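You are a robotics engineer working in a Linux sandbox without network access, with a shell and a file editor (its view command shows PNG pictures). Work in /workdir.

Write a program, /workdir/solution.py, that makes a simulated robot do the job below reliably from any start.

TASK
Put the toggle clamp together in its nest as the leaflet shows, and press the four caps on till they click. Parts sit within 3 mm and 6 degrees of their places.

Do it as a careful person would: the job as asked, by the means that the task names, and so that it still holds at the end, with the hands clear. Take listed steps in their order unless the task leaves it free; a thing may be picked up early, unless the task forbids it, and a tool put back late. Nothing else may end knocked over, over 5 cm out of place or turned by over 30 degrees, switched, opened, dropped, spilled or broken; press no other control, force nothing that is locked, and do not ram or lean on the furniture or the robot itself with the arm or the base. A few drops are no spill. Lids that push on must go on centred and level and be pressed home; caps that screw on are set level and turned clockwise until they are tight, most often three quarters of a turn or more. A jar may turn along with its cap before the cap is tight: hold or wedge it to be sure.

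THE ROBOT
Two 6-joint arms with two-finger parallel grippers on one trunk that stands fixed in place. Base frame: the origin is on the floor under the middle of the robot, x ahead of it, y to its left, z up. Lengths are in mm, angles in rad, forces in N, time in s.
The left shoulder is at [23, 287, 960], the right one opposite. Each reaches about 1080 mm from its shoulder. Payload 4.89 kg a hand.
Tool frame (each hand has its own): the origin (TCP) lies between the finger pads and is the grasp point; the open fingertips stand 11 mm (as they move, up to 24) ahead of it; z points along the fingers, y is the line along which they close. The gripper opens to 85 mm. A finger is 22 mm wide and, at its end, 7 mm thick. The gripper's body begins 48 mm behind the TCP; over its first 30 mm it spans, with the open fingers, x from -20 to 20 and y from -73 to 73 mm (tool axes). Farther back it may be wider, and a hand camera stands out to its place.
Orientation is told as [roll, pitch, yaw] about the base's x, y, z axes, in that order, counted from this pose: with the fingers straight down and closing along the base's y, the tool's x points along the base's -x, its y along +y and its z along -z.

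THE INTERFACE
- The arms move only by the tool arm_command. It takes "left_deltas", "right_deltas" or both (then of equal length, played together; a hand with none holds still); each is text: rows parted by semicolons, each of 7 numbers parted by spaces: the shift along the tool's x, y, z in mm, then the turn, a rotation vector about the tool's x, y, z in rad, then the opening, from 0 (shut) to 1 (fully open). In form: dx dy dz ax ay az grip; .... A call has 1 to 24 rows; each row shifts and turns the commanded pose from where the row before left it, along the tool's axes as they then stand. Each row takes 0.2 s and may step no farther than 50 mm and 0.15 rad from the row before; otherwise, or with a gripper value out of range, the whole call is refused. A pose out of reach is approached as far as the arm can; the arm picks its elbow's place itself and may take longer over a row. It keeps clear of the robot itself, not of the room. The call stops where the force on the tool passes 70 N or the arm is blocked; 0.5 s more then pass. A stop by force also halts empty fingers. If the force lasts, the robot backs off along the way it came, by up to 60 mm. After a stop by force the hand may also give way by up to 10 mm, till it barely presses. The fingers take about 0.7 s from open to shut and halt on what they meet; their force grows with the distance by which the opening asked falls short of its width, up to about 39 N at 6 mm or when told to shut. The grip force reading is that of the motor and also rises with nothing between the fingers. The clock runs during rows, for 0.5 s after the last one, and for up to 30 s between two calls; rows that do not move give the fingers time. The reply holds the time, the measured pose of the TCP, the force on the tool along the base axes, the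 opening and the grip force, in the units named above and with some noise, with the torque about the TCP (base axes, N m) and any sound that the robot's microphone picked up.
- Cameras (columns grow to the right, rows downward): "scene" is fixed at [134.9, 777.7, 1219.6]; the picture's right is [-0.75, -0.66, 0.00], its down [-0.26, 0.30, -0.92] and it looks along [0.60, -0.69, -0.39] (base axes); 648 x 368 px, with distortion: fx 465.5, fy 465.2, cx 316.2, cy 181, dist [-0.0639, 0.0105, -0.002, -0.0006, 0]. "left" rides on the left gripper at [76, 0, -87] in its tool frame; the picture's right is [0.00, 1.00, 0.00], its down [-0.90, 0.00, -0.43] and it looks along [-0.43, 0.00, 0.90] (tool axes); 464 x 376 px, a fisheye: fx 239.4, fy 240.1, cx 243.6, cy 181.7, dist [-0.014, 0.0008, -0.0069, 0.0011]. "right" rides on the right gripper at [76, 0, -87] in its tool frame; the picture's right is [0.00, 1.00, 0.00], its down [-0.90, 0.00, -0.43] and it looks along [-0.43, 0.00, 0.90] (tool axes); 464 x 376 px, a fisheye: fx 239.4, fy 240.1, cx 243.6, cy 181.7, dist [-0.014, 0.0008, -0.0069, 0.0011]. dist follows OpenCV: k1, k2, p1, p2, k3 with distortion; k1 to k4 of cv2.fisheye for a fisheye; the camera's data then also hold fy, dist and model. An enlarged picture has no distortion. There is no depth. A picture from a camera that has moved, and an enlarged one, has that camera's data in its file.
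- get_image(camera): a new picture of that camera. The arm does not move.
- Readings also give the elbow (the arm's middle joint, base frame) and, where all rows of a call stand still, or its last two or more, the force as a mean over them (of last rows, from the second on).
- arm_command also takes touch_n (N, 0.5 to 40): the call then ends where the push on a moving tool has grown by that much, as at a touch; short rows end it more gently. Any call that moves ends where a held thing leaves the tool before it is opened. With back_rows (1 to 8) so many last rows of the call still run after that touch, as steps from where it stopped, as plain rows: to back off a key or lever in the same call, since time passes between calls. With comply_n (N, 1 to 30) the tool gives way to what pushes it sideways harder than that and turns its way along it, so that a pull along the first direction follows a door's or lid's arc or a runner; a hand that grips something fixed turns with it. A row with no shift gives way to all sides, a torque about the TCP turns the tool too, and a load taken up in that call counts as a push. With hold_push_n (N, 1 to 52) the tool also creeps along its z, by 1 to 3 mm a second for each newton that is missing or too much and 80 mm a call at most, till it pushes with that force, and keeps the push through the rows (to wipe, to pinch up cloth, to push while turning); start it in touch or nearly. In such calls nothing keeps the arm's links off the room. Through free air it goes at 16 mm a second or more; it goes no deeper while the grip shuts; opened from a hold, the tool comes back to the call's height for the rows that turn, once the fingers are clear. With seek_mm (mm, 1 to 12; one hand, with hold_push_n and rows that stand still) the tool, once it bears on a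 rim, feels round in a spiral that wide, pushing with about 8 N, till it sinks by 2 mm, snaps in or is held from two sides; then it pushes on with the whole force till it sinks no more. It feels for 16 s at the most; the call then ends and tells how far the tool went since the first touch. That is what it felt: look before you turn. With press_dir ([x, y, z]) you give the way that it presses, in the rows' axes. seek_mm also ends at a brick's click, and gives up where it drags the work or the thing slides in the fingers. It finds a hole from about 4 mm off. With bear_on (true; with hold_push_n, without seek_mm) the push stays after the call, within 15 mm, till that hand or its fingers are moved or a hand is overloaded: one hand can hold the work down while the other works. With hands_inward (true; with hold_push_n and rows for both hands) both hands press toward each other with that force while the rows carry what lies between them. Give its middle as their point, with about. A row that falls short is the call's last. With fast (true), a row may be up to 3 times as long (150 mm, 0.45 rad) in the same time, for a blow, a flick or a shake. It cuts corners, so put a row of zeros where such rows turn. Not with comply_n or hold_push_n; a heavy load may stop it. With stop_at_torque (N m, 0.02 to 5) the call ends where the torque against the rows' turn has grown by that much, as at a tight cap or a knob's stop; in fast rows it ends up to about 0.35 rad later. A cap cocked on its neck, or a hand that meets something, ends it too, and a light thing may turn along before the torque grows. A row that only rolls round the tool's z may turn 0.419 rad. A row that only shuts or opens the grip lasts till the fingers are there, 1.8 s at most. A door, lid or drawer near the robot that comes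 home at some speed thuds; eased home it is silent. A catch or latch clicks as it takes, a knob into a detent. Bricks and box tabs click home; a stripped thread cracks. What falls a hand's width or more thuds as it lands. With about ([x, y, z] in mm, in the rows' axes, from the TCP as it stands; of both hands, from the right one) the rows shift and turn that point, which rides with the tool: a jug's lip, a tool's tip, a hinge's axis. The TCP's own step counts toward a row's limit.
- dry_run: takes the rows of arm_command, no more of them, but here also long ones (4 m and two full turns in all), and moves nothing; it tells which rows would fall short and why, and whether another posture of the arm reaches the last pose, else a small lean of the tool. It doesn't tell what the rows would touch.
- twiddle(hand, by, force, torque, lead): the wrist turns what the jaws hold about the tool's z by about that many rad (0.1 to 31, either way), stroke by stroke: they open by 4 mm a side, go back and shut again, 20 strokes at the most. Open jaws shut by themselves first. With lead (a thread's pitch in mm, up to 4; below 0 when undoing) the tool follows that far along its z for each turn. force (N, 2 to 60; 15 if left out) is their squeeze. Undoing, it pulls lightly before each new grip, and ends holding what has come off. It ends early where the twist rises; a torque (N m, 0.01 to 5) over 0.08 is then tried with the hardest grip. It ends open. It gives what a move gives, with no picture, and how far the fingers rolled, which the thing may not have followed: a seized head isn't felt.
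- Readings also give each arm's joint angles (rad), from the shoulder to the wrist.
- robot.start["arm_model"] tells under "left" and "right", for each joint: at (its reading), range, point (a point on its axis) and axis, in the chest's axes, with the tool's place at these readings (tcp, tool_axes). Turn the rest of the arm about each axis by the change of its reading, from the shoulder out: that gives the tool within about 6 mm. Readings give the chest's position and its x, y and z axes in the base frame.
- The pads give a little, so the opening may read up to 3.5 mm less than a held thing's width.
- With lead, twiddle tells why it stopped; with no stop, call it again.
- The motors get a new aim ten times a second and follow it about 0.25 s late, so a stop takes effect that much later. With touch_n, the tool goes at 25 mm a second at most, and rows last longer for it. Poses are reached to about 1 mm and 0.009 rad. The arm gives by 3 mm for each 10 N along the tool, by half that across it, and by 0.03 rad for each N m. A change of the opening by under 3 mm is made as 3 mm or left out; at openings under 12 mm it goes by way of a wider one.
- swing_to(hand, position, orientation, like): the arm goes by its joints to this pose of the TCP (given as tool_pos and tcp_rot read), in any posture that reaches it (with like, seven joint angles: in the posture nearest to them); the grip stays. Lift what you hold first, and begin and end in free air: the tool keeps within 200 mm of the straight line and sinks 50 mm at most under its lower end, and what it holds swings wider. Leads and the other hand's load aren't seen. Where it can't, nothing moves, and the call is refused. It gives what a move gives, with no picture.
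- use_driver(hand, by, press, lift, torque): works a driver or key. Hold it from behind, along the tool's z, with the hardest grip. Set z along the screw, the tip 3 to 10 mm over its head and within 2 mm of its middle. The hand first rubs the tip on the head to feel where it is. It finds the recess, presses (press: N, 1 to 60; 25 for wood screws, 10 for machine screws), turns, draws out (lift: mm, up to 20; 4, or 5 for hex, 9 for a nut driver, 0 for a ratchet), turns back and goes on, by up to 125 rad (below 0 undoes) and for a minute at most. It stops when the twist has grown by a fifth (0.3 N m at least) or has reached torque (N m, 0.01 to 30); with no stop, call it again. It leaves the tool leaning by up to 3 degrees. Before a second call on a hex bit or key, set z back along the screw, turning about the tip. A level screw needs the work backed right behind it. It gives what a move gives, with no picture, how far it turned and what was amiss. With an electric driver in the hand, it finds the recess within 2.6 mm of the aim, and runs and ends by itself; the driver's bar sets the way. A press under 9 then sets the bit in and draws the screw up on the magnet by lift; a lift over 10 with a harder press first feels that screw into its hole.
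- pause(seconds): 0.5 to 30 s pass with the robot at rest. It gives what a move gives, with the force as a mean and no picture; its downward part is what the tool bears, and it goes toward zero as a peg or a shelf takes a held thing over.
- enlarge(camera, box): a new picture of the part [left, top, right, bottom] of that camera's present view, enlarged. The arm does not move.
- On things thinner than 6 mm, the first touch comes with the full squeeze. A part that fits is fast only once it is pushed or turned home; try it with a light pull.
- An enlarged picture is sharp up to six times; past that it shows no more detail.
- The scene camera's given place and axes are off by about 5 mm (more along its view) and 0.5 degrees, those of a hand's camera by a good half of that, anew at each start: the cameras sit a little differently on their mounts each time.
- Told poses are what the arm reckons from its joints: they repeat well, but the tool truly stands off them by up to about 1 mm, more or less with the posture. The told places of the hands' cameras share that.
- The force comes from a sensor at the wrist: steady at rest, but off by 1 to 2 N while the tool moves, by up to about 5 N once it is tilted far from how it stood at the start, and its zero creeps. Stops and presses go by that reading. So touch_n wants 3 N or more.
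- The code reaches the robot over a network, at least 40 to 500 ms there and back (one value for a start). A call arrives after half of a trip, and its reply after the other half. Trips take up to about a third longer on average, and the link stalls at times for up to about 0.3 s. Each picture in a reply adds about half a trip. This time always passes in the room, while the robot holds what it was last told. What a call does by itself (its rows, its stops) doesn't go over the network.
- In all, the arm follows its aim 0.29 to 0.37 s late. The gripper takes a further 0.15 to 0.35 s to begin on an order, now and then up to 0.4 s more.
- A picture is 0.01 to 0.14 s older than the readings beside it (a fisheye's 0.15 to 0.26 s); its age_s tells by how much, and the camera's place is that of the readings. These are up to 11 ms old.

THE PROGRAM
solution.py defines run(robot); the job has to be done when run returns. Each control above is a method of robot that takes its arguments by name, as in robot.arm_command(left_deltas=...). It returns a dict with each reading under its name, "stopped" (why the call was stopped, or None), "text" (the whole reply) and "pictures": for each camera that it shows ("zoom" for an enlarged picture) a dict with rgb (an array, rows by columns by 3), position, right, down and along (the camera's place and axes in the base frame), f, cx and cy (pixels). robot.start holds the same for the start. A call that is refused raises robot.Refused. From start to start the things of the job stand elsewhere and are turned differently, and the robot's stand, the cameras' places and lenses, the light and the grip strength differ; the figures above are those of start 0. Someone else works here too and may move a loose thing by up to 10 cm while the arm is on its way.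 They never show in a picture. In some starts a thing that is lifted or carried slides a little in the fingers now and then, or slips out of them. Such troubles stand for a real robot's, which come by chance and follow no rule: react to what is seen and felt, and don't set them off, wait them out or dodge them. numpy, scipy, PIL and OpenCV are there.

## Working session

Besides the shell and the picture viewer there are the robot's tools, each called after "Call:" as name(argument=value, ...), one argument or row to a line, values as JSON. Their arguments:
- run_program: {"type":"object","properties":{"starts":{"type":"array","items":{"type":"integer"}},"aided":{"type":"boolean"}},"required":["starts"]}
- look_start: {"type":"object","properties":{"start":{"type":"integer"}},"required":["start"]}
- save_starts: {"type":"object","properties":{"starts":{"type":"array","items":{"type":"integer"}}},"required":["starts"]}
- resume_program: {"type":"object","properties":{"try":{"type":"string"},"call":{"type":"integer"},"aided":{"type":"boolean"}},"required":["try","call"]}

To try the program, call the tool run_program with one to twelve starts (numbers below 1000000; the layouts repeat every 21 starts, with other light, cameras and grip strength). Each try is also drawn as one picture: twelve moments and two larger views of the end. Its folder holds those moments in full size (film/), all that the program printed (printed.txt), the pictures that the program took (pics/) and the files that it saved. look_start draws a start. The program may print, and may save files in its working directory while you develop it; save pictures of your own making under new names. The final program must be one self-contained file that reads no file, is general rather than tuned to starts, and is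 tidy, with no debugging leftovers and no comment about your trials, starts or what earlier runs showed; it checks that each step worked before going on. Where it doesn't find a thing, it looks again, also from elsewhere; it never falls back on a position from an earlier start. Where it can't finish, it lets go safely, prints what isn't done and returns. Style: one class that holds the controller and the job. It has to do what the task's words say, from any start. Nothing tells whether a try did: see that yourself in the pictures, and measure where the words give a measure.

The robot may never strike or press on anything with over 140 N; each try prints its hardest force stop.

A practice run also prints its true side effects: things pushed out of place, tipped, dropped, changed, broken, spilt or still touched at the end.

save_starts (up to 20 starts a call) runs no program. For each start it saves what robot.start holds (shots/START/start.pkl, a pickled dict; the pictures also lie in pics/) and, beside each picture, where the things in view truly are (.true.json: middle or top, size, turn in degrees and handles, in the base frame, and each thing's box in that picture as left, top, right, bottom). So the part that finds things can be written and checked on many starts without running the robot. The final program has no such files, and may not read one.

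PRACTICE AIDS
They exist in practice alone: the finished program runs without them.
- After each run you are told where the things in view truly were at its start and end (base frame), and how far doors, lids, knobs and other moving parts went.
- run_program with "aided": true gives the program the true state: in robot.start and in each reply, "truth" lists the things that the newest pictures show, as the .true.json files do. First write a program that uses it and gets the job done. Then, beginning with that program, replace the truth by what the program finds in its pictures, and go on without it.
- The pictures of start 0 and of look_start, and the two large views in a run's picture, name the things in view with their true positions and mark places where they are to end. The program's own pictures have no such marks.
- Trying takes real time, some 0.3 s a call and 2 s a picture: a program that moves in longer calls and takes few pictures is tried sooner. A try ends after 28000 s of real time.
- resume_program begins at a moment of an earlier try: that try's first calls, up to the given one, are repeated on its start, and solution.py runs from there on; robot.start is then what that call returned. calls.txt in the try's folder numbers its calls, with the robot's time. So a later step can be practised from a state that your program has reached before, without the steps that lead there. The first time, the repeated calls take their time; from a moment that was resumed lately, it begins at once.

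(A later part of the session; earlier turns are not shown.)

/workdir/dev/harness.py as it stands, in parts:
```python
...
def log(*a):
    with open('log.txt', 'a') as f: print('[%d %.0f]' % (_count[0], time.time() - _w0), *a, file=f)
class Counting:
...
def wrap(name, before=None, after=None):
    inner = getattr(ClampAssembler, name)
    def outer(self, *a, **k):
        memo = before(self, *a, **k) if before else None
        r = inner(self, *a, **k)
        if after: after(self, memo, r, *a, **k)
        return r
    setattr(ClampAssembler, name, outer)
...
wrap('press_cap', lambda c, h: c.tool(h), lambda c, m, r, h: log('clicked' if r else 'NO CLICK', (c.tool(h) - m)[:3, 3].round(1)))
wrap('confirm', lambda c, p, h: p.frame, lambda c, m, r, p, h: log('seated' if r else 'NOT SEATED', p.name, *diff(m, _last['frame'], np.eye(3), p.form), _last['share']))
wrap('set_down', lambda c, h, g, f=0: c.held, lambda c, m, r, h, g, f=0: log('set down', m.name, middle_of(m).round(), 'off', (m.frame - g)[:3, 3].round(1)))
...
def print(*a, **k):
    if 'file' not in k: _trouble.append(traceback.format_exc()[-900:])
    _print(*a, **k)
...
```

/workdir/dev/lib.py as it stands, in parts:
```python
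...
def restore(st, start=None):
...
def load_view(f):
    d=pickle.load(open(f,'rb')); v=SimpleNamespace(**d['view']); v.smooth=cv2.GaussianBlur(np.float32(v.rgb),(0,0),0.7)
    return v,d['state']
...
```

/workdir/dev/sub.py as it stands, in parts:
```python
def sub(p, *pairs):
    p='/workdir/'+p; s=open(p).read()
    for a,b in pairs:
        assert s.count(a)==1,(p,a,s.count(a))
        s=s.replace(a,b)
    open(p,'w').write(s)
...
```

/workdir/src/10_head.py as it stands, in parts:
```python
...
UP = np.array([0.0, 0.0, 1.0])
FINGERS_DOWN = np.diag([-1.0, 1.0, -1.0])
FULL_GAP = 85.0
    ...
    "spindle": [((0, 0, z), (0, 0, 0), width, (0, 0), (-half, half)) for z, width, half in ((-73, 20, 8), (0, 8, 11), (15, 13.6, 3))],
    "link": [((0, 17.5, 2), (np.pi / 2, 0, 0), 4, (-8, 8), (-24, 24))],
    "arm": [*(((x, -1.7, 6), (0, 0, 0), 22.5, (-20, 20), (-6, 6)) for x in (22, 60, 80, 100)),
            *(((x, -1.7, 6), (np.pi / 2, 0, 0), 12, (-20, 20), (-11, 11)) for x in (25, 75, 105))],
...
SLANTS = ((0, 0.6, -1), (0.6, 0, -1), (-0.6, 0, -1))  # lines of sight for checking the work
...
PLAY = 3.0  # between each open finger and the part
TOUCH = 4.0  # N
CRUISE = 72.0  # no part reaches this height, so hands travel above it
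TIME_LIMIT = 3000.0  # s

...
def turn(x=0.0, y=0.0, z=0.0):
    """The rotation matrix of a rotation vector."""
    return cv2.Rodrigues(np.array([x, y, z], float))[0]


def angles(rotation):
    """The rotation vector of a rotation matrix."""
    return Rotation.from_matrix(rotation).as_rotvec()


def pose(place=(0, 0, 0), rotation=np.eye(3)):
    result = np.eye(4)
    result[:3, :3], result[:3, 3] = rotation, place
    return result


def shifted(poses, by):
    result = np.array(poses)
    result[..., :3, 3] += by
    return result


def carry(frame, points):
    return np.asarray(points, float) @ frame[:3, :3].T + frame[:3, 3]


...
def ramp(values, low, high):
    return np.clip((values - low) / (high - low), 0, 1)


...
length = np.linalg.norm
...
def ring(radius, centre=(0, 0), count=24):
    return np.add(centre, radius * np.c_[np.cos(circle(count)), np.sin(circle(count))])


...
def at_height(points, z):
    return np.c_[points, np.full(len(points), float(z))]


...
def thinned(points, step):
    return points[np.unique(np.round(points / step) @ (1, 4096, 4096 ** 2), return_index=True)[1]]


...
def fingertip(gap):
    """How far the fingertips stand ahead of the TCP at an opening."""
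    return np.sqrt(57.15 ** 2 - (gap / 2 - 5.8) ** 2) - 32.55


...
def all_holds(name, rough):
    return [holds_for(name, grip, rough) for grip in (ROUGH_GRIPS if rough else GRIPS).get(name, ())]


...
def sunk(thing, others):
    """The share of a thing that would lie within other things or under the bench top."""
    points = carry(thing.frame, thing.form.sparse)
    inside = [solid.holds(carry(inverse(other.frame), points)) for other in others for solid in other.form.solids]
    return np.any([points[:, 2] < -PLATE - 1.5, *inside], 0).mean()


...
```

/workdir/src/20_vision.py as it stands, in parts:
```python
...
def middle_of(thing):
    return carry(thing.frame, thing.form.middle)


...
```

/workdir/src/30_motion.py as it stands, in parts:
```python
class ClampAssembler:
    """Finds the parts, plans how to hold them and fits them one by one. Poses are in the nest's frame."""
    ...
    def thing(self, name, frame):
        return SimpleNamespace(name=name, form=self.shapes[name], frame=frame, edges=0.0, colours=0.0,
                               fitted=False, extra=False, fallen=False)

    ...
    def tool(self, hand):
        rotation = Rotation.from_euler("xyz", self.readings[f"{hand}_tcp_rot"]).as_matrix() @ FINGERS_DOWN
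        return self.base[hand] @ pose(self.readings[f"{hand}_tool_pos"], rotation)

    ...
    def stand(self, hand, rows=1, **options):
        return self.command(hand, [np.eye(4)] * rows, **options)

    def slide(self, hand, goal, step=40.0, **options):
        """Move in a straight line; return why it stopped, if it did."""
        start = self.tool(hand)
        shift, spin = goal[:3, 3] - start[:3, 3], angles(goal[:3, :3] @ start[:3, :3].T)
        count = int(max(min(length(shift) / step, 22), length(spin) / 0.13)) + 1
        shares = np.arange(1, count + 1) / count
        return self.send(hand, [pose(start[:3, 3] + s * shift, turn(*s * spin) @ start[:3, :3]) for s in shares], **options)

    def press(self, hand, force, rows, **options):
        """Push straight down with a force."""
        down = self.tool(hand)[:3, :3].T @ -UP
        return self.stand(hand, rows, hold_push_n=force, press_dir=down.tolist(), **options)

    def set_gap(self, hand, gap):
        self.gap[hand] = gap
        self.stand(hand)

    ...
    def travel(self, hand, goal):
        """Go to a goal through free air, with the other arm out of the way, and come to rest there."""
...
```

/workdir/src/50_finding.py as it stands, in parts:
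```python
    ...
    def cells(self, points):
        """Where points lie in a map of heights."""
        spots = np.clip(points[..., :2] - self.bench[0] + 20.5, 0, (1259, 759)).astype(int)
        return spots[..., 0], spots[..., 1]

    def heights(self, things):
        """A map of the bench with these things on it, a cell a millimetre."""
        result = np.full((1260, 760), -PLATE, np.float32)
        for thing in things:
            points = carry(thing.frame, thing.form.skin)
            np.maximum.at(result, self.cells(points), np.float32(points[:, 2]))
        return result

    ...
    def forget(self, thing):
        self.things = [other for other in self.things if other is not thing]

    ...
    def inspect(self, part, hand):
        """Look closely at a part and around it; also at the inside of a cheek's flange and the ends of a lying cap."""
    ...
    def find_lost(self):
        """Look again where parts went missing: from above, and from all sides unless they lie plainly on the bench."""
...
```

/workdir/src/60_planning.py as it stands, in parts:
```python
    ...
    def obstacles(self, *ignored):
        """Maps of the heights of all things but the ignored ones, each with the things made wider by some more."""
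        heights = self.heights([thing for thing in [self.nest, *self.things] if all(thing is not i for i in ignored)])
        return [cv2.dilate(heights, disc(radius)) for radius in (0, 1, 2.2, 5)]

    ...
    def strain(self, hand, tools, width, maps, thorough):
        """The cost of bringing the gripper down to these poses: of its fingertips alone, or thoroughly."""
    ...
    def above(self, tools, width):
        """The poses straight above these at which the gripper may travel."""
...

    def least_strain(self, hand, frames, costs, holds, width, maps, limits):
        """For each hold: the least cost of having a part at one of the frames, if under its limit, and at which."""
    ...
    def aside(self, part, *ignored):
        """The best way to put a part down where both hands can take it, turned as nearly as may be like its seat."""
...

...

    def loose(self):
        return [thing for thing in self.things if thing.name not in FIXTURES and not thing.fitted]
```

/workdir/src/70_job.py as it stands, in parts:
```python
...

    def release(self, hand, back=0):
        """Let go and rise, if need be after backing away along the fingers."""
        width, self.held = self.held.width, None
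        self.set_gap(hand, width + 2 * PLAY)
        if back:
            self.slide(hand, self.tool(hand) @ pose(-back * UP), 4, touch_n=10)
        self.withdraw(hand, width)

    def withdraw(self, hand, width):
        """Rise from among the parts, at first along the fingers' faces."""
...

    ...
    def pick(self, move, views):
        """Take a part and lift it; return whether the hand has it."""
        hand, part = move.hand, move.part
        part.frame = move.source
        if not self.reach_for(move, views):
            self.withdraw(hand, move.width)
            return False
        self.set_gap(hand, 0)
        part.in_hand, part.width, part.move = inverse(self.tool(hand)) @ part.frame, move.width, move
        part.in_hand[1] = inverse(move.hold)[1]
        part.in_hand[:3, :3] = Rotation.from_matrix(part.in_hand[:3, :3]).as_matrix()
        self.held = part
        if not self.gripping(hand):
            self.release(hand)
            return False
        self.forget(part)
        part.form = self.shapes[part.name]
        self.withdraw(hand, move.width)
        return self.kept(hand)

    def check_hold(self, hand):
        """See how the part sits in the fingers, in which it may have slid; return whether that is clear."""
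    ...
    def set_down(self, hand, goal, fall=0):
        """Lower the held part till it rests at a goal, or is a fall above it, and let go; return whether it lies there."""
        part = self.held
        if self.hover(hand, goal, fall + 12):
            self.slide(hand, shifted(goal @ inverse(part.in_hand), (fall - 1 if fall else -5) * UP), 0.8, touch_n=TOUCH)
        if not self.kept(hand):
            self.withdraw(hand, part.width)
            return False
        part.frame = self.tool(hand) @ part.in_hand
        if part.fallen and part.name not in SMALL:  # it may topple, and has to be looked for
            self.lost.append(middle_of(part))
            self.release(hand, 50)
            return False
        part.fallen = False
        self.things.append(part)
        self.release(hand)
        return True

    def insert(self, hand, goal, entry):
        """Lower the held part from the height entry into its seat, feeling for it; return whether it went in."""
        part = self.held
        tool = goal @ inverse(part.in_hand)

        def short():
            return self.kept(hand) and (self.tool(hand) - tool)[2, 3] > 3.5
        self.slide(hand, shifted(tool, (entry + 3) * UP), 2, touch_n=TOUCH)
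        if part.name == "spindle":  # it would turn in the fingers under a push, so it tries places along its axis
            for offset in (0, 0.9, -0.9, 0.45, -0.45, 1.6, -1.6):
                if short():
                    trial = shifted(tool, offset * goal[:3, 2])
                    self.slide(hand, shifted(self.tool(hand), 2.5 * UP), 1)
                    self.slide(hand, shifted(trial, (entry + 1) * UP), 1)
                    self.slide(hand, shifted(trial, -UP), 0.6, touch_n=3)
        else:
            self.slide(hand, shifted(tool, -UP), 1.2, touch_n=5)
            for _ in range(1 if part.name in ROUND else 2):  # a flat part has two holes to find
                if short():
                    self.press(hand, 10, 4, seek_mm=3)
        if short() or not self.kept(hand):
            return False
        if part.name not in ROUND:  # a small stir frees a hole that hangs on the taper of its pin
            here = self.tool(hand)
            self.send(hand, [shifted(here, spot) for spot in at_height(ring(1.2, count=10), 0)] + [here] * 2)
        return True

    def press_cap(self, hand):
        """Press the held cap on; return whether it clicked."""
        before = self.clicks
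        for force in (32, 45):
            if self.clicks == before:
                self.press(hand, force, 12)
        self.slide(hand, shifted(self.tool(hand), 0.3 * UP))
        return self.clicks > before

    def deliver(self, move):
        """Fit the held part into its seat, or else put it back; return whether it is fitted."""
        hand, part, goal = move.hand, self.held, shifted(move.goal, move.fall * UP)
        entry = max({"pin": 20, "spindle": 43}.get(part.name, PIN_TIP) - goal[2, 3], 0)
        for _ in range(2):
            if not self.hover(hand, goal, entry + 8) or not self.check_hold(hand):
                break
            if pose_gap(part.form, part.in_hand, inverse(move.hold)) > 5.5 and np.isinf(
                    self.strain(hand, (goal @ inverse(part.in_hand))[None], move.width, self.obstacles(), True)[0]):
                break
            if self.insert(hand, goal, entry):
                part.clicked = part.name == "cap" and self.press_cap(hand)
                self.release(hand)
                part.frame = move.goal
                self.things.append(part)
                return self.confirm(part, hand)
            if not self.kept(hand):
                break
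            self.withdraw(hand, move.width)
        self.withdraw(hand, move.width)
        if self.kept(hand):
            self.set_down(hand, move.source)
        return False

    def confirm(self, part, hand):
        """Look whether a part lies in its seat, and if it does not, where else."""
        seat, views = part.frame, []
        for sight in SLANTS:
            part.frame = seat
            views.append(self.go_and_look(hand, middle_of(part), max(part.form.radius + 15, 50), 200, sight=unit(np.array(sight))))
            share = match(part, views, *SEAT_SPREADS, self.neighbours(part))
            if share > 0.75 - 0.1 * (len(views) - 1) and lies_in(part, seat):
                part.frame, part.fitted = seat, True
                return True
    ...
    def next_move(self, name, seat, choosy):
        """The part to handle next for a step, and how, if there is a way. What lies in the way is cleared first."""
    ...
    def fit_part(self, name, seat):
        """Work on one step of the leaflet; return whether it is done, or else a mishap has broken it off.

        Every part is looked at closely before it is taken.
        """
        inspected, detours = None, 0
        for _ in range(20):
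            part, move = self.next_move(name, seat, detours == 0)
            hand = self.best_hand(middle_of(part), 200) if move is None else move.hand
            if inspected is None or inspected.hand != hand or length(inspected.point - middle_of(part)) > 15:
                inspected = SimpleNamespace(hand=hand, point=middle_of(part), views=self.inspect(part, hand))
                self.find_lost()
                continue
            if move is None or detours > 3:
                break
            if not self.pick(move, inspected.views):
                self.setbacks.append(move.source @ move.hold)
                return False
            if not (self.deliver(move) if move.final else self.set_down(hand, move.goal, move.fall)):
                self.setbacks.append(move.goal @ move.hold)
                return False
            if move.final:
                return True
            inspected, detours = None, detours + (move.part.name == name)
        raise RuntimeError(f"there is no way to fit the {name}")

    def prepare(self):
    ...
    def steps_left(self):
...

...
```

View /tmp/m.png

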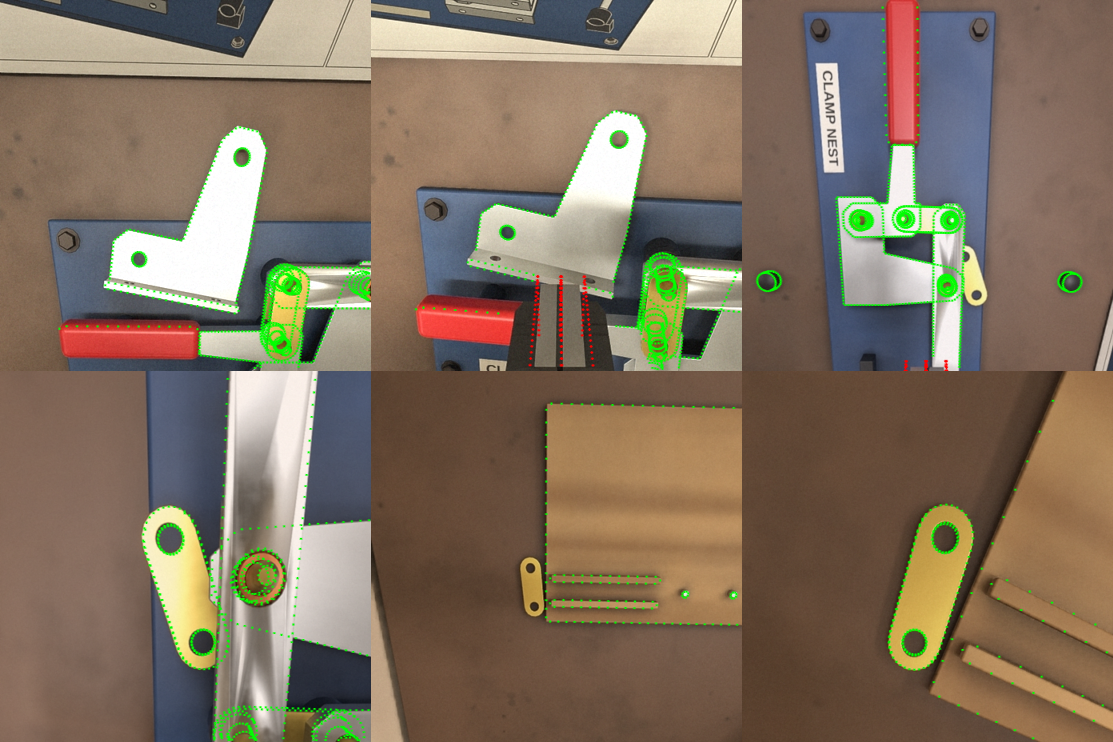

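```bash
cd /workdir; for f in runs/01[1-7]*/log.txt; do grep -E "INJECTED|LOST" $f | awk -v f=$f '/INJECTED/{skip=1; next} /LOST/{ if(!skip) print f, $0; skip=0}' | head -4; done | cut -c1-140; ls -d runs/01[1-4]* | wc -l
```

```text
runs/012_start43/log.txt [283 122] LOST link [387.  88.  99.] 0.0
runs/013_start79/log.txt [475 162] LOST spindle [-188. -161.   73.] 0.0
runs/014_start102/log.txt [270 120] LOST link [437. 110. 109.] 0.0
runs/014_start104/log.txt [177 175] LOST lower cheek [ 13.  -2. 112.] 0.0
runs/014_start84/log.txt [261 133] LOST handle [ 137. -133.  108.] 0.0
runs/016_start105/log.txt [339 1220] LOST upper cheek [-275.   82.  100.] 0.0
runs/016_start113/log.txt [388 1325] LOST bush [-215.   98.   99.] 0.0
runs/016_start125/log.txt [226 762] LOST handle [207. -81. 108.] 0.0
runs/017_start105/log.txt [358 1418] LOST handle [420. -30. 109.] 0.0
runs/017_start107/log.txt [315 1101] LOST link [399. 105.  87.] 0.0
runs/017_start123/log.txt [445 1554] LOST link [-1. 46. 75.] 0.0
40
```

```bash
cd /workdir; ls runs/017_start107/film; ls runs/017_start107/v*.pkl | tail -3; ls runs/017_start112/v*.pkl | tail -3; ls runs/017_start109/v*.pkl | tail -2; cat dev/raw.py; cat dev/res.py; cat dev/build.sh; cat dev/full.py
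```

```text
00_0s.png
01_38s.png
02_79s.png
03_149s.png
04_218s.png
05_304s.png
06_430s.png
07_628s.png
08_876s.png
09_1030s.png
10_1206s.png
11_1379s.png
runs/017_start107/v0537.pkl
runs/017_start107/v0544.pkl
runs/017_start107/v0552.pkl
runs/017_start112/v0560.pkl
runs/017_start112/v0567.pkl
runs/017_start112/v0584.pkl
runs/017_start109/v0569.pkl
runs/017_start109/v0583.pkl
exec(open('/workdir/dev/lib.py').read())
ims=[]; S=float(sys.argv[1]); cols=int(sys.argv[2])
for a in sys.argv[3:]:
    r,n=a.split(':'); v,st=load_view(f'/workdir/runs/{r}/v{int(n):04d}.pkl')
    im=cv2.resize(v.rgb,None,fx=S,fy=S,interpolation=cv2.INTER_AREA); cv2.putText(im,n,(3,14),0,.5,(255,255,0),1); ims.append(im)
grid(ims,cols,'/tmp/m.png')
def run(robot):
    st = pickle.load(open('/workdir/runs/014_start104/v0172.pkl', 'rb'))['state']
    c = revive(robot, '/workdir/runs/014_start104/s0163.pkl', 177)
    c.readings = robot.start
    c.things = [SimpleNamespace(form=c.shapes[t['name']], **t) for t in st['things'] if t['name'] != 'lower cheek']
    c.aim = {h: inverse(c.base[h]) @ c.tool(h) for h in HANDS}
    c.gap['left'] = 0; c.lost = [np.array([13., -2, 0])]
    try:
        c.withdraw('left', 35); c.find_lost(); c.check_pins()
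        c.prepare = lambda: None
        c.run()
    except Exception:
        log('CRASH', traceback.format_exc()); print(traceback.format_exc()[-200:])
    log('END')
    dump('final', state(c, True))
#!/bin/bash
# usage: dev/build.sh [harness]  -> solution.py (final form without an argument)
cd /workdir
if [ -n "$1" ]; then cat src/*.py dev/harness.py dev/$1.py > solution.py; else cat src/*.py > solution.py; fi
python -m py_compile solution.py && wc -l solution.py
def run(robot):
    c = ClampAssembler(Counting(robot))
    try:
        c.run()
    except Exception:
        log('CRASH', traceback.format_exc()); print(traceback.format_exc()[-200:])
    log('END')
    dump('final', state(c, True))
```

```bash
cd /workdir; export OMP_NUM_THREADS=1 OPENBLAS_NUM_THREADS=1; python dev/raw.py 1 3 017_start107:552 017_start112:584 017_start109:583
```

```text
(no output)
```

View /tmp/m.png

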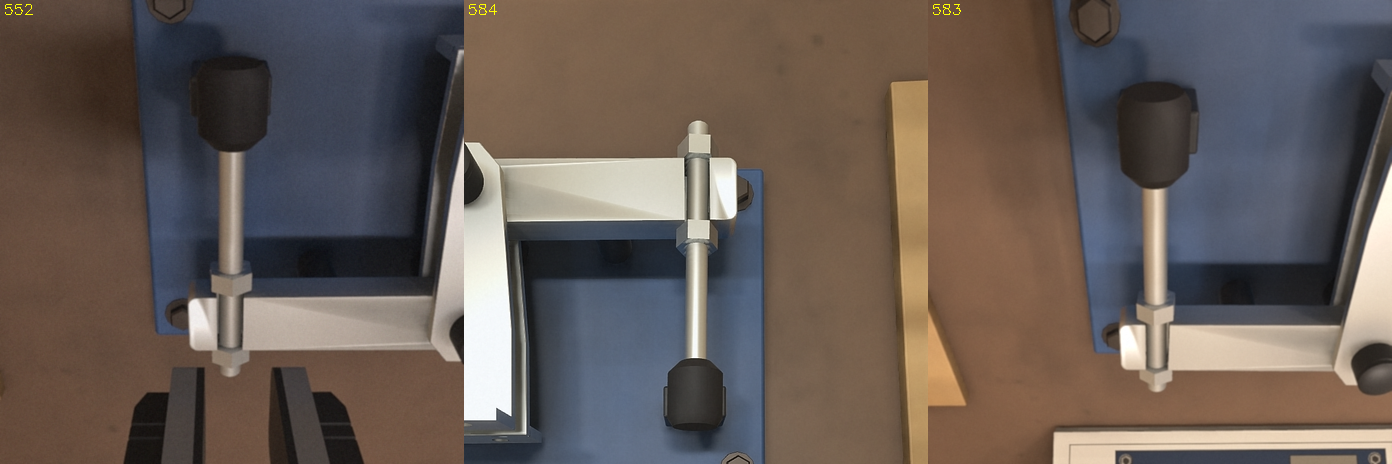

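```bash
cd /workdir; cat > /tmp/p1.py <<'EOF'
exec(open('/workdir/dev/sub.py').read())
sub('src/10_head.py',
 ('''    "link": [((0, 17.5, 2), (np.pi / 2, 0, 0), 4, (-8, 8), (-24, 24))],
''','''    "link": [((0, 17.5, 2), (np.pi / 2, 0, 0), 4, (-8, 8), (-24, 24)), ((0, 17.5, 4), (0, 0, 0), 54, (-2, 2), (-4, 2))],
'''),
 ('''TOUCH = 4.0  # N
''','''TOUCH = 4.0  # N
DRAG = 30.0  # how far a part is slid when the fingers cannot get around it
'''))
sub('src/30_motion.py',
 ('''fitted=False, extra=False, fallen=False)''','''fitted=False, extra=False, fallen=False, clicked=False)'''),
 ('''    def press(self, hand, force, rows, **options):
        """Push straight down with a force."""
        down = self.tool(hand)[:3, :3].T @ -UP
        return self.stand(hand, rows, hold_push_n=force, press_dir=down.tolist(), **options)
''','''    def pressing(self, hand, force):
        """The options of a call that pushes straight down with a force."""
        return {"hold_push_n": force, "press_dir": (-self.tool(hand)[2, :3]).tolist()}
'''))
sub('src/60_planning.py',
 ('''    def loose(self):''','''    def best_drag(self, part):
        """The hand, the pose and the shift by which shut fingers can best slide a part into the open, if any can."""
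        points, maps, others = carry(part.frame, part.form.sparse), self.obstacles(part), [self.nest, *self.things]
        others = [other for other in others if other is not part]
        room = cv2.distanceTransform(np.uint8(maps[0] < points[:, 2].min() + 1.5), cv2.DIST_L2, 3)

        def hindrance(shift):
            stages = [self.thing(part.name, shifted(part.frame, share * shift + UP)) for share in (0.1, 0.25, 0.5, 0.75, 1)]
            return 50 * sum(sunk(stage, others) for stage in stages) + ramp(room[self.cells(points + shift)], 30, 0).mean()
        shift = min(at_height(ring(DRAG, count=16), 0), key=hindrance)
        spots = thinned(points[points[:, 2] > self.heights([part])[self.cells(points)] - 1], 6)
        frames, levers = np.array([pose(spot) for spot in spots]), length((spots - points.mean(0))[:, :2], axis=1) / 15
        holds = np.array([pose(2 * UP, turn(z=yaw) @ turn(y=lean) @ FINGERS_DOWN) @ pose((-11 * np.sign(lean), 0, -fingertip(0)))
                          for yaw in circle(12) for lean in (-0.6, -0.2, 0.2, 0.6)])
        best, least = None, 100.0
        for hand in self.hands:
            costs, rows = self.least_strain(hand, frames, levers, holds, 0, self.obstacles(), np.full(len(holds), least))
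            tools = frames[rows] @ holds
            costs += self.strain(hand, shifted(tools, shift), 0, maps, True)
            if costs.min() < least:
                best, least = (hand, tools[costs.argmin()], shift), costs.min()
        return best

    def loose(self):'''))
sub('src/70_job.py',
 ('''    def release(self, hand, back=0):
        """Let go and rise, if need be after backing away along the fingers."""
        width, self.held = self.held.width, None
        self.set_gap(hand, width + 2 * PLAY)
        if back:
            self.slide(hand, self.tool(hand) @ pose(-back * UP), 4, touch_n=10)
        self.withdraw(hand, width)
''','''    def release(self, hand, toppling=False):
        """Let go and rise. From a part that topples the fingers first back away, opening further so that it cannot jam."""
        width, self.held = self.held.width, None
        self.set_gap(hand, width + 2 * PLAY)
        for back in (12, 38) if toppling else ():
            self.slide(hand, self.tool(hand) @ pose(-back * UP), 4, touch_n=10)
            self.set_gap(hand, min(width + 25, FULL_GAP))
        self.withdraw(hand, width)
'''),
 ('self.release(hand, 50)','self.release(hand, toppling=True)'),
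 ('self.press(hand, 10, 4, seek_mm=3)','self.stand(hand, 4, seek_mm=3, **self.pressing(hand, 10))'),
 ('self.press(hand, force, 12)','self.stand(hand, 12, **self.pressing(hand, force))'),
 ('''    def insert(self, hand, goal, entry):''','''    def drag(self, part, hand, tool, shift):
        """Put the shut fingertips on a part and slide it by a shift; it then has to be looked for."""
        self.gap[hand] = 0
        self.travel(hand, self.above(tool, 0))
        if not self.slide(hand, shifted(tool, 3 * UP), 5, touch_n=TOUCH):
            self.slide(hand, shifted(tool, -6 * UP), 0.6, touch_n=3)
            self.slide(hand, shifted(self.tool(hand), shift), 2, **self.pressing(hand, 6))
        self.withdraw(hand, 0)
        self.forget(part)
        self.lost.append(middle_of(part) + shift)
        self.setbacks.append(tool)

    def insert(self, hand, goal, entry):'''),
 ('''                self.release(hand)
                part.frame = move.goal
                self.things.append(part)
                return self.confirm(part, hand)
''','''                self.release(hand)
                return self.confirm(part, move.goal, hand)
'''),
 ('''            self.set_down(hand, move.source)
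        return False

    def confirm(self, part, hand):
        """Look whether a part lies in its seat, and if it does not, where else."""
        seat, views = part.frame, []
        for sight in SLANTS:
            part.frame = seat
''','''            self.set_down(hand, move.source)
        elif part.name != "cap" and length((self.lost[-1] - carry(goal, part.form.middle))[:2]) < 15:
            return self.confirm(part, move.goal, hand)  # it slipped out over its seat and may have dropped in
        return False

    def confirm(self, part, seat, hand):
        """Look whether a part that has left the hand lies in its seat, and if it does not, where else."""
        self.things.append(part)
        views = []
        for sight in SLANTS:
            part.frame = seat
'''),
 ('''            if move is None or detours > 3:
                break
''','''            if move is None and (drag := self.best_drag(part)):
                self.drag(part, *drag)
                return False
            if move is None or detours > 3:
                break
'''))
sub('dev/harness.py',
 ("wrap('confirm', lambda c, p, h: p.frame, lambda c, m, r, p, h:", "wrap('drag', None, lambda c, m, r, p, h, t, s: log('DRAGGED', p.name, h, t[:3, 3].round(), s.round()))\nwrap('confirm', lambda c, p, s, h: s, lambda c, m, r, p, s, h:"))
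EOF
python /tmp/p1.py; cat > /tmp/e6.py <<'EOF'
exec(open('/workdir/dev/lib.py').read())
for a in sys.argv[1:]:
    r,n,name=a.split(':'); v,st=load_view(f'runs/{r}/v{int(n):04d}.pkl'); c=restore(st)
    seat=next(se for n,se in c.steps_left() if n==name)
    t=time.time()
    part,m=c.next_move(name,seat,True)
    print(a,'   %.0fs'%(time.time()-t),m and (m.part.name,m.hand,m.final,round(m.cost,1),m.width,m.hold[:3,3].round(),'tilts',[round(np.degrees(np.arccos(-(f@m.hold)[2,2]))) for f in (m.source,m.goal)],'banks',[round(np.degrees(np.arcsin((f@m.hold)[2,1]))) for f in (m.source,m.goal)],'up',m.goal[2,:3]))
    t=time.time(); d=c.best_drag(part)
    print('  drag %.0fs'%(time.time()-t), middle_of(part), d and (d[0], d[1][:3,3], d[1][:3,2], carry(d[1],(0,0,24.3)), d[2]))
EOF
export OMP_NUM_THREADS=1 OPENBLAS_NUM_THREADS=1; python /tmp/e6.py "017_start105:514:upper cheek" 017_start106:485:link 017_start113:345:link
```

```text
017_start105:514:upper cheek    14s None
  drag 0s [-58.29 103.02   9.1 ] ('left', array([-130.6 ,   63.08,   35.3 ]), array([ 0.56,  0.  , -0.83]), array([-116.88,   63.08,   15.24]), array([ 0., 30.,  0.]))
017_start106:485:link    4s None
  drag 0s [45.97 86.92  1.71] None
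017_start113:345:link    1s ('link', 'right', False, np.float64(2.6), 54, array([-6., 18., 25.]), 'tilts', [11, 10], 'banks', [1, 0], 'up', array([0., 0., 1.]))
  drag 0s [462.85  83.79  -6.01] None
```

```bash
cd /workdir; sed -i 's/pose((-11 \* np.sign(lean), 0, -fingertip(0)))/pose((11 * np.sign(lean), 0, -fingertip(0)))/' src/60_planning.py; export OMP_NUM_THREADS=1 OPENBLAS_NUM_THREADS=1; python /tmp/e6.py "017_start105:514:upper cheek" 017_start106:485:link 017_start113:345:link; awk 'length>120' src/*.py | wc -l; awk 'length>130' src/*.py | wc -l; cat /tmp/mon.sh; free -g; nproc
```

```text
017_start105:514:upper cheek    13s None
  drag 0s [-58.29 103.02   9.1 ] ('left', array([-52.01,  87.99,  31.86]), array([ 0.1 ,  0.17, -0.98]), array([-49.59,  92.17,   8.04]), array([ 0., 30.,  0.]))
017_start106:485:link    4s None
  drag 0s [45.97 86.92  1.71] ('right', array([39.8 , 98.53, 31.67]), array([ 0.  ,  0.2 , -0.98]), array([ 39.8 , 103.36,   7.86]), array([ 0., 30.,  0.]))
017_start113:345:link    1s ('link', 'right', False, np.float64(2.6), 54, array([-6., 18., 25.]), 'tilts', [11, 10], 'banks', [1, 0], 'up', array([0., 0., 1.]))
  drag 0s [462.85  83.79  -6.01] ('right', array([457.74,  80.96,  24.24]), array([ 0.49,  0.28, -0.83]), array([469.63,  87.82,   4.19]), array([30.,  0.,  0.]))
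64
9
while true; do echo "$(date +%T) $(free -m | awk '/Mem/{print $3}') $(ps -eo rss,cmd --sort=-rss | grep -i python | grep -v grep | awk '{printf "%d ", $1/1024}')" >> /tmp/mon.txt; sleep 20; done
               total        used        free      shared  buff/cache   available
Mem:               3           0           3           0           0           3
Swap:              0           0           0
1
```

```bash
cd /workdir; cat > dev/dragtest.py <<'EOF'
def run(robot):
    c = ClampAssembler(Counting(robot))
    try:
        c.prepare()
        for name in ('link', 'upper cheek'):
            part = next(t for t in c.loose() if t.name == name)
            hand = c.aside(part).hand
            views = c.inspect(part, hand)
            part = min((t for t in c.loose() if t.name == name), key=lambda t: length(middle_of(t) - middle_of(part)))
            move = c.aside(part)
            if not (c.pick(move, views) and c.set_down(move.hand, move.goal)): continue
            for k in range(2):
                views = c.inspect(part, hand)
                part = min((t for t in c.loose() if t.name == name), key=lambda t: length(middle_of(t) - middle_of(part)))
                log('AT', middle_of(part), np.degrees(angles(part.frame[:3, :3])))
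                if k == 0:
                    d = c.best_drag(part); c.drag(part, *d); c.find_lost()
            if name == 'link':
                keep = all_holds('link', False)[:], all_holds('link', True)[:]
                all_holds('link', False).clear(); del all_holds('link', True)[0]
                move = c.aside(part)
                if c.pick(move, views): c.check_hold(move.hand); c.set_down(move.hand, move.goal)
                c.inspect(part, hand)
                all_holds('link', False)[:], all_holds('link', True)[:] = keep
    except Exception:
        log('CRASH', traceback.format_exc()); print(traceback.format_exc()[-200:])
    log('END')
EOF
dev/build.sh dragtest
```

```text
2025 solution.py
```

Call:
run_program(
  starts=[0,113],
  aided=true,
)

```text
start 0: the program ran to its end; ended at 366 s after 137 calls; force stops 0; side effects: none; picture: runs/018_start0/film.png
truly, at the start (base frame, mm): pivot pin middle [855.0, -235.0, 766.0], turned -61.0 degrees; pivot pin middle [980.0, -284.0, 758.0], turned -113.0 degrees; pivot pin middle [818.0, -292.0, 766.0], turned -51.0 degrees; pivot pin middle [628.0, -10.0, 758.0], turned 136.0 degrees; lower base cheek middle [765.0, 451.0, 742.0], turned 77.0 degrees; toggle link middle [894.0, -340.0, 760.0], turned -91.0 degrees; bronze bush middle [612.0, -211.0, 746.0], turned 164.0 degrees; upper base cheek middle [915.0, 306.0, 773.0], turned -86.0 degrees; toggle link middle [893.0, -392.0, 760.0], turned -91.0 degrees; bronze bush middle [816.0, -354.0, 754.0], turned -177.0 degrees; clamp arm middle [685.0, 431.0, 746.0], turned 7.0 degrees; clamp handle middle [658.0, -457.0, 749.0], turned -110.0 degrees; clamp spindle middle [658.0, 247.0, 748.0], turned 17.0 degrees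; push cap middle [693.0, -327.0, 746.0], turned 83.0 degrees; push cap middle [607.0, -55.0, 746.0], turned 178.0 degrees; push cap middle [629.0, -250.0, 746.0], turned -113.0 degrees
truly, at the end (base frame, mm): pivot pin middle [855.0, -235.0, 766.0], turned -61.0 degrees; pivot pin middle [980.0, -284.0, 758.0], turned -113.0 degrees; pivot pin middle [818.0, -292.0, 766.0], turned -51.0 degrees; pivot pin middle [628.0, -10.0, 758.0], turned 136.0 degrees; lower base cheek middle [765.0, 451.0, 742.0], turned 77.0 degrees; toggle link middle [894.0, -340.0, 760.0], turned -91.0 degrees; bronze bush middle [612.0, -211.0, 746.0], turned 164.0 degrees; upper base cheek middle [648.0, 150.0, 749.0], turned -90.0 degrees; toggle link middle [675.0, 49.0, 742.0], turned -90.0 degrees; bronze bush middle [816.0, -354.0, 754.0], turned -177.0 degrees; clamp arm middle [685.0, 431.0, 746.0], turned 7.0 degrees; clamp handle middle [658.0, -457.0, 749.0], turned -110.0 degrees; clamp spindle middle [658.0, 247.0, 748.0], turned 17.0 degrees; push cap middle [693.0, -327.0, 746.0], turned 83.0 degrees; push cap middle [607.0, -55.0, 746.0], turned 178.0 degrees; push cap middle [629.0, -250.0, 746.0], turned -113.0 degrees

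start 113: the program ran to its end; ended at 380 s after 137 calls; force stops 0; side effects: none; picture: runs/018_start113/film.png
truly, at the start (base frame, mm): pivot pin middle [599.0, -275.0, 758.0], turned 16.0 degrees; pivot pin middle [840.0, -549.0, 758.0], turned 148.0 degrees; pivot pin middle [662.0, -296.0, 758.0], turned -152.0 degrees; pivot pin middle [600.0, -112.0, 758.0], turned 176.0 degrees; lower base cheek middle [680.0, 143.0, 742.0], turned -2.0 degrees; toggle link middle [874.0, -398.0, 760.0], turned -91.0 degrees; upper base cheek middle [883.0, 243.0, 773.0], turned -95.0 degrees; toggle link middle [873.0, -450.0, 760.0], turned -91.0 degrees; bronze bush middle [791.0, -371.0, 754.0], turned 135.0 degrees; clamp arm middle [779.0, 276.0, 746.0], turned -83.0 degrees; clamp handle middle [640.0, -437.0, 749.0], turned -91.0 degrees; clamp spindle middle [641.0, 273.0, 748.0], turned -19.0 degrees; push cap middle [692.0, -4.0, 746.0], turned -25.0 degrees; push cap middle [936.0, -218.0, 746.0], turned 104.0 degrees; push cap middle [692.0, -245.0, 746.0], turned -126.0 degrees; push cap middle [840.0, -97.0, 754.0], turned 139.0 degrees
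truly, at the end (base frame, mm): pivot pin middle [599.0, -275.0, 758.0], turned 16.0 degrees; pivot pin middle [840.0, -549.0, 758.0], turned 148.0 degrees; pivot pin middle [662.0, -296.0, 758.0], turned -152.0 degrees; pivot pin middle [600.0, -112.0, 758.0], turned 176.0 degrees; lower base cheek middle [680.0, 143.0, 742.0], turned -2.0 degrees; toggle link middle [673.0, -74.0, 742.0], turned -90.0 degrees; upper base cheek middle [660.0, -177.0, 749.0], turned -90.0 degrees; toggle link middle [873.0, -450.0, 760.0], turned -91.0 degrees; bronze bush middle [791.0, -371.0, 754.0], turned 135.0 degrees; clamp arm middle [779.0, 276.0, 746.0], turned -83.0 degrees; clamp handle middle [640.0, -437.0, 749.0], turned -91.0 degrees; clamp spindle middle [641.0, 273.0, 748.0], turned -19.0 degrees; push cap middle [692.0, -4.0, 746.0], turned -25.0 degrees; push cap middle [936.0, -218.0, 746.0], turned 104.0 degrees; push cap middle [692.0, -245.0, 746.0], turned -126.0 degrees; push cap middle [840.0, -97.0, 754.0], turned 139.0 degrees
```

```bash
cd /workdir; W=170 dev/lg 018_start0 58 140;  W=170 dev/lg 018_start113 58 140
```

```text
59 felt left 747.40 -> 747.55
62 MOVE link right cost 1.1 fall 0 from [413. 107. 12.] tilts [0, 0]
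65 pinpoint [-0.2 -0. 0.5] [0.4 0.4 -0.1] 0.97 z 10.4
67 REPLY {'touch_n': 3} | stopped in row 19 (right hand): TOUCH; the commanded pose now lies on the row's line, as far along as the tool got
67 reached [-0.4 -0.4 -3.7]
69 picked 18.7
72 REPLY {'touch_n': 4.0} | stopped in row 20 (right hand): TOUCH; the commanded pose now lies on the row's line, as far along as the tool got
74 set down link [-28. -113. -5.] off [1. -0.9 0.6]
76 AT [-27.74 -113.26 -5.24] [0.09 0.01 179.86]
79 REPLY {'touch_n': 3} | stopped in row 15 (right hand): TOUCH; the commanded pose now lies on the row's line, as far along as the tool got
81 DRAGGED link right [-26. -118. 25.] [28. 11. 0.]
84 STOCK - [] + [('link', -2, -101, -6)]
87 AT [-0.87 -101.23 -5.89] [0.4 -1.56 0.]
87 MOVE link right cost 2.2 fall 0 from [-1. -101. -6.] tilts [2, 0]
90 pinpoint [-0.1 -0.1 0.2] [-0.1 0.9 0.] 0.97 z -7.8
92 REPLY {'touch_n': 3} | stopped in row 17 (right hand): TOUCH; the commanded pose now lies on the row's line, as far along as the tool got
92 reached [0.7 0. -3.5]
94 picked 54.1
95 in hand [-0. 0.7 -0.1] [0.1 -1.2 0.1] 0.98
98 REPLY {'touch_n': 4.0} | stopped in row 18 (right hand): TOUCH; the commanded pose now lies on the row's line, as far along as the tool got
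100 set down link [-29. -114. -6.] off [-0.1 -1.3 0.1]
107 MOVE upper cheek left cost 1.2 fall 0 from [-285. 128. 25.] tilts [1, 0]
111 pinpoint [-0. -0.3 -0.3] [0.5 -0.1 0.] 0.87 z 15.4
113 reached [0.8 -0.9 0.3]
115 picked 3.9
118 REPLY {'touch_n': 4.0} | stopped in row 20 (left hand): TOUCH; the commanded pose now lies on the row's line, as far along as the tool got
120 set down upper cheek [-110. -120. 1.] off [1.6 -1. -0.4]
124 AT [-110.82 -120.37 1.57] [-0.07 0.38 -0.08]
128 REPLY {'touch_n': 3} | stopped in row 11 (right hand): TOUCH; the commanded pose now lies on the row's line, as far along as the tool got
130 DRAGGED upper cheek right [-107. -134. 24.] [-21. -21. 0.]
133 STOCK - [] + [('upper cheek', -130, -140, 1)]
137 AT [-130.44 -140.19 1.71] [-1.36 0.24 -0.09]
137 END
59 felt left 747.95 -> 747.85
62 MOVE link right cost 1.0 fall 0 from [367. 86. 12.] tilts [3, 0]
65 pinpoint [0.1 0.1 -0.5] [-0.8 0.1 -0.] 0.97 z 9.5
67 REPLY {'touch_n': 3} | stopped in row 12 (right hand): TOUCH; the commanded pose now lies on the row's line, as far along as the tool got
67 reached [-0.8 -0.9 -1.9]
69 picked 19.0
72 REPLY {'touch_n': 4.0} | stopped in row 17 (right hand): TOUCH; the commanded pose now lies on the row's line, as far along as the tool got
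74 set down link [47. -115. -6.] off [1.1 -1. 0.1]
76 AT [47. -115. -5.89] [-0.15 0.37 179.65]
82 DRAGGED link left [48. -116. 24.] [30. 0. 0.]
85 STOCK - [] + [('link', -6, -146, -6)]
87 AT [-5.92 -145.89 -6.04] [-0.15 1.24 -7.05]
87 MOVE link right cost 2.2 fall 0 from [-6. -146. -6.] tilts [1, 0]
90 pinpoint [0.2 -0.1 -0.1] [-0. -1. -0.2] 0.97 z -8.2
92 reached [-0.5 -0.4 -3.]
94 picked 54.1
95 in hand [-0.3 0.4 -0.2] [-0.3 -0.1 -0.] 0.99
98 REPLY {'touch_n': 4.0} | stopped in row 22 (right hand): TOUCH; the commanded pose now lies on the row's line, as far along as the tool got
100 set down link [44. -115. -6.] off [0.4 0.4 0.3]
107 MOVE upper cheek left cost 1.3 fall 0 from [-273. 94. 25.] tilts [1, 0]
111 pinpoint [0. 0. 0.7] [0. -0.1 -0.1] 0.89 z 16.7
113 reached [-0.1 0.2 -0.3]
115 picked 4.1
118 REPLY {'touch_n': 4.0} | stopped in row 18 (left hand): TOUCH; the commanded pose now lies on the row's line, as far along as the tool got
120 set down upper cheek [127. -108. 2.] off [-1. -0.1 1.]
124 AT [126.98 -109.01 1.29] [-0.12 0.3 -0.09]
127 REPLY {'touch_n': 3} | stopped in row 12 (left hand): TOUCH; the commanded pose now lies on the row's line, as far along as the tool got
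129 DRAGGED upper cheek left [134. -123. 24.] [21. -21. 0.]
132 STOCK - [] + [('upper cheek', 148, -128, 1)]
137 AT [147.71 -128.37 1.56] [0.4 -0.07 0.04]
137 END
```

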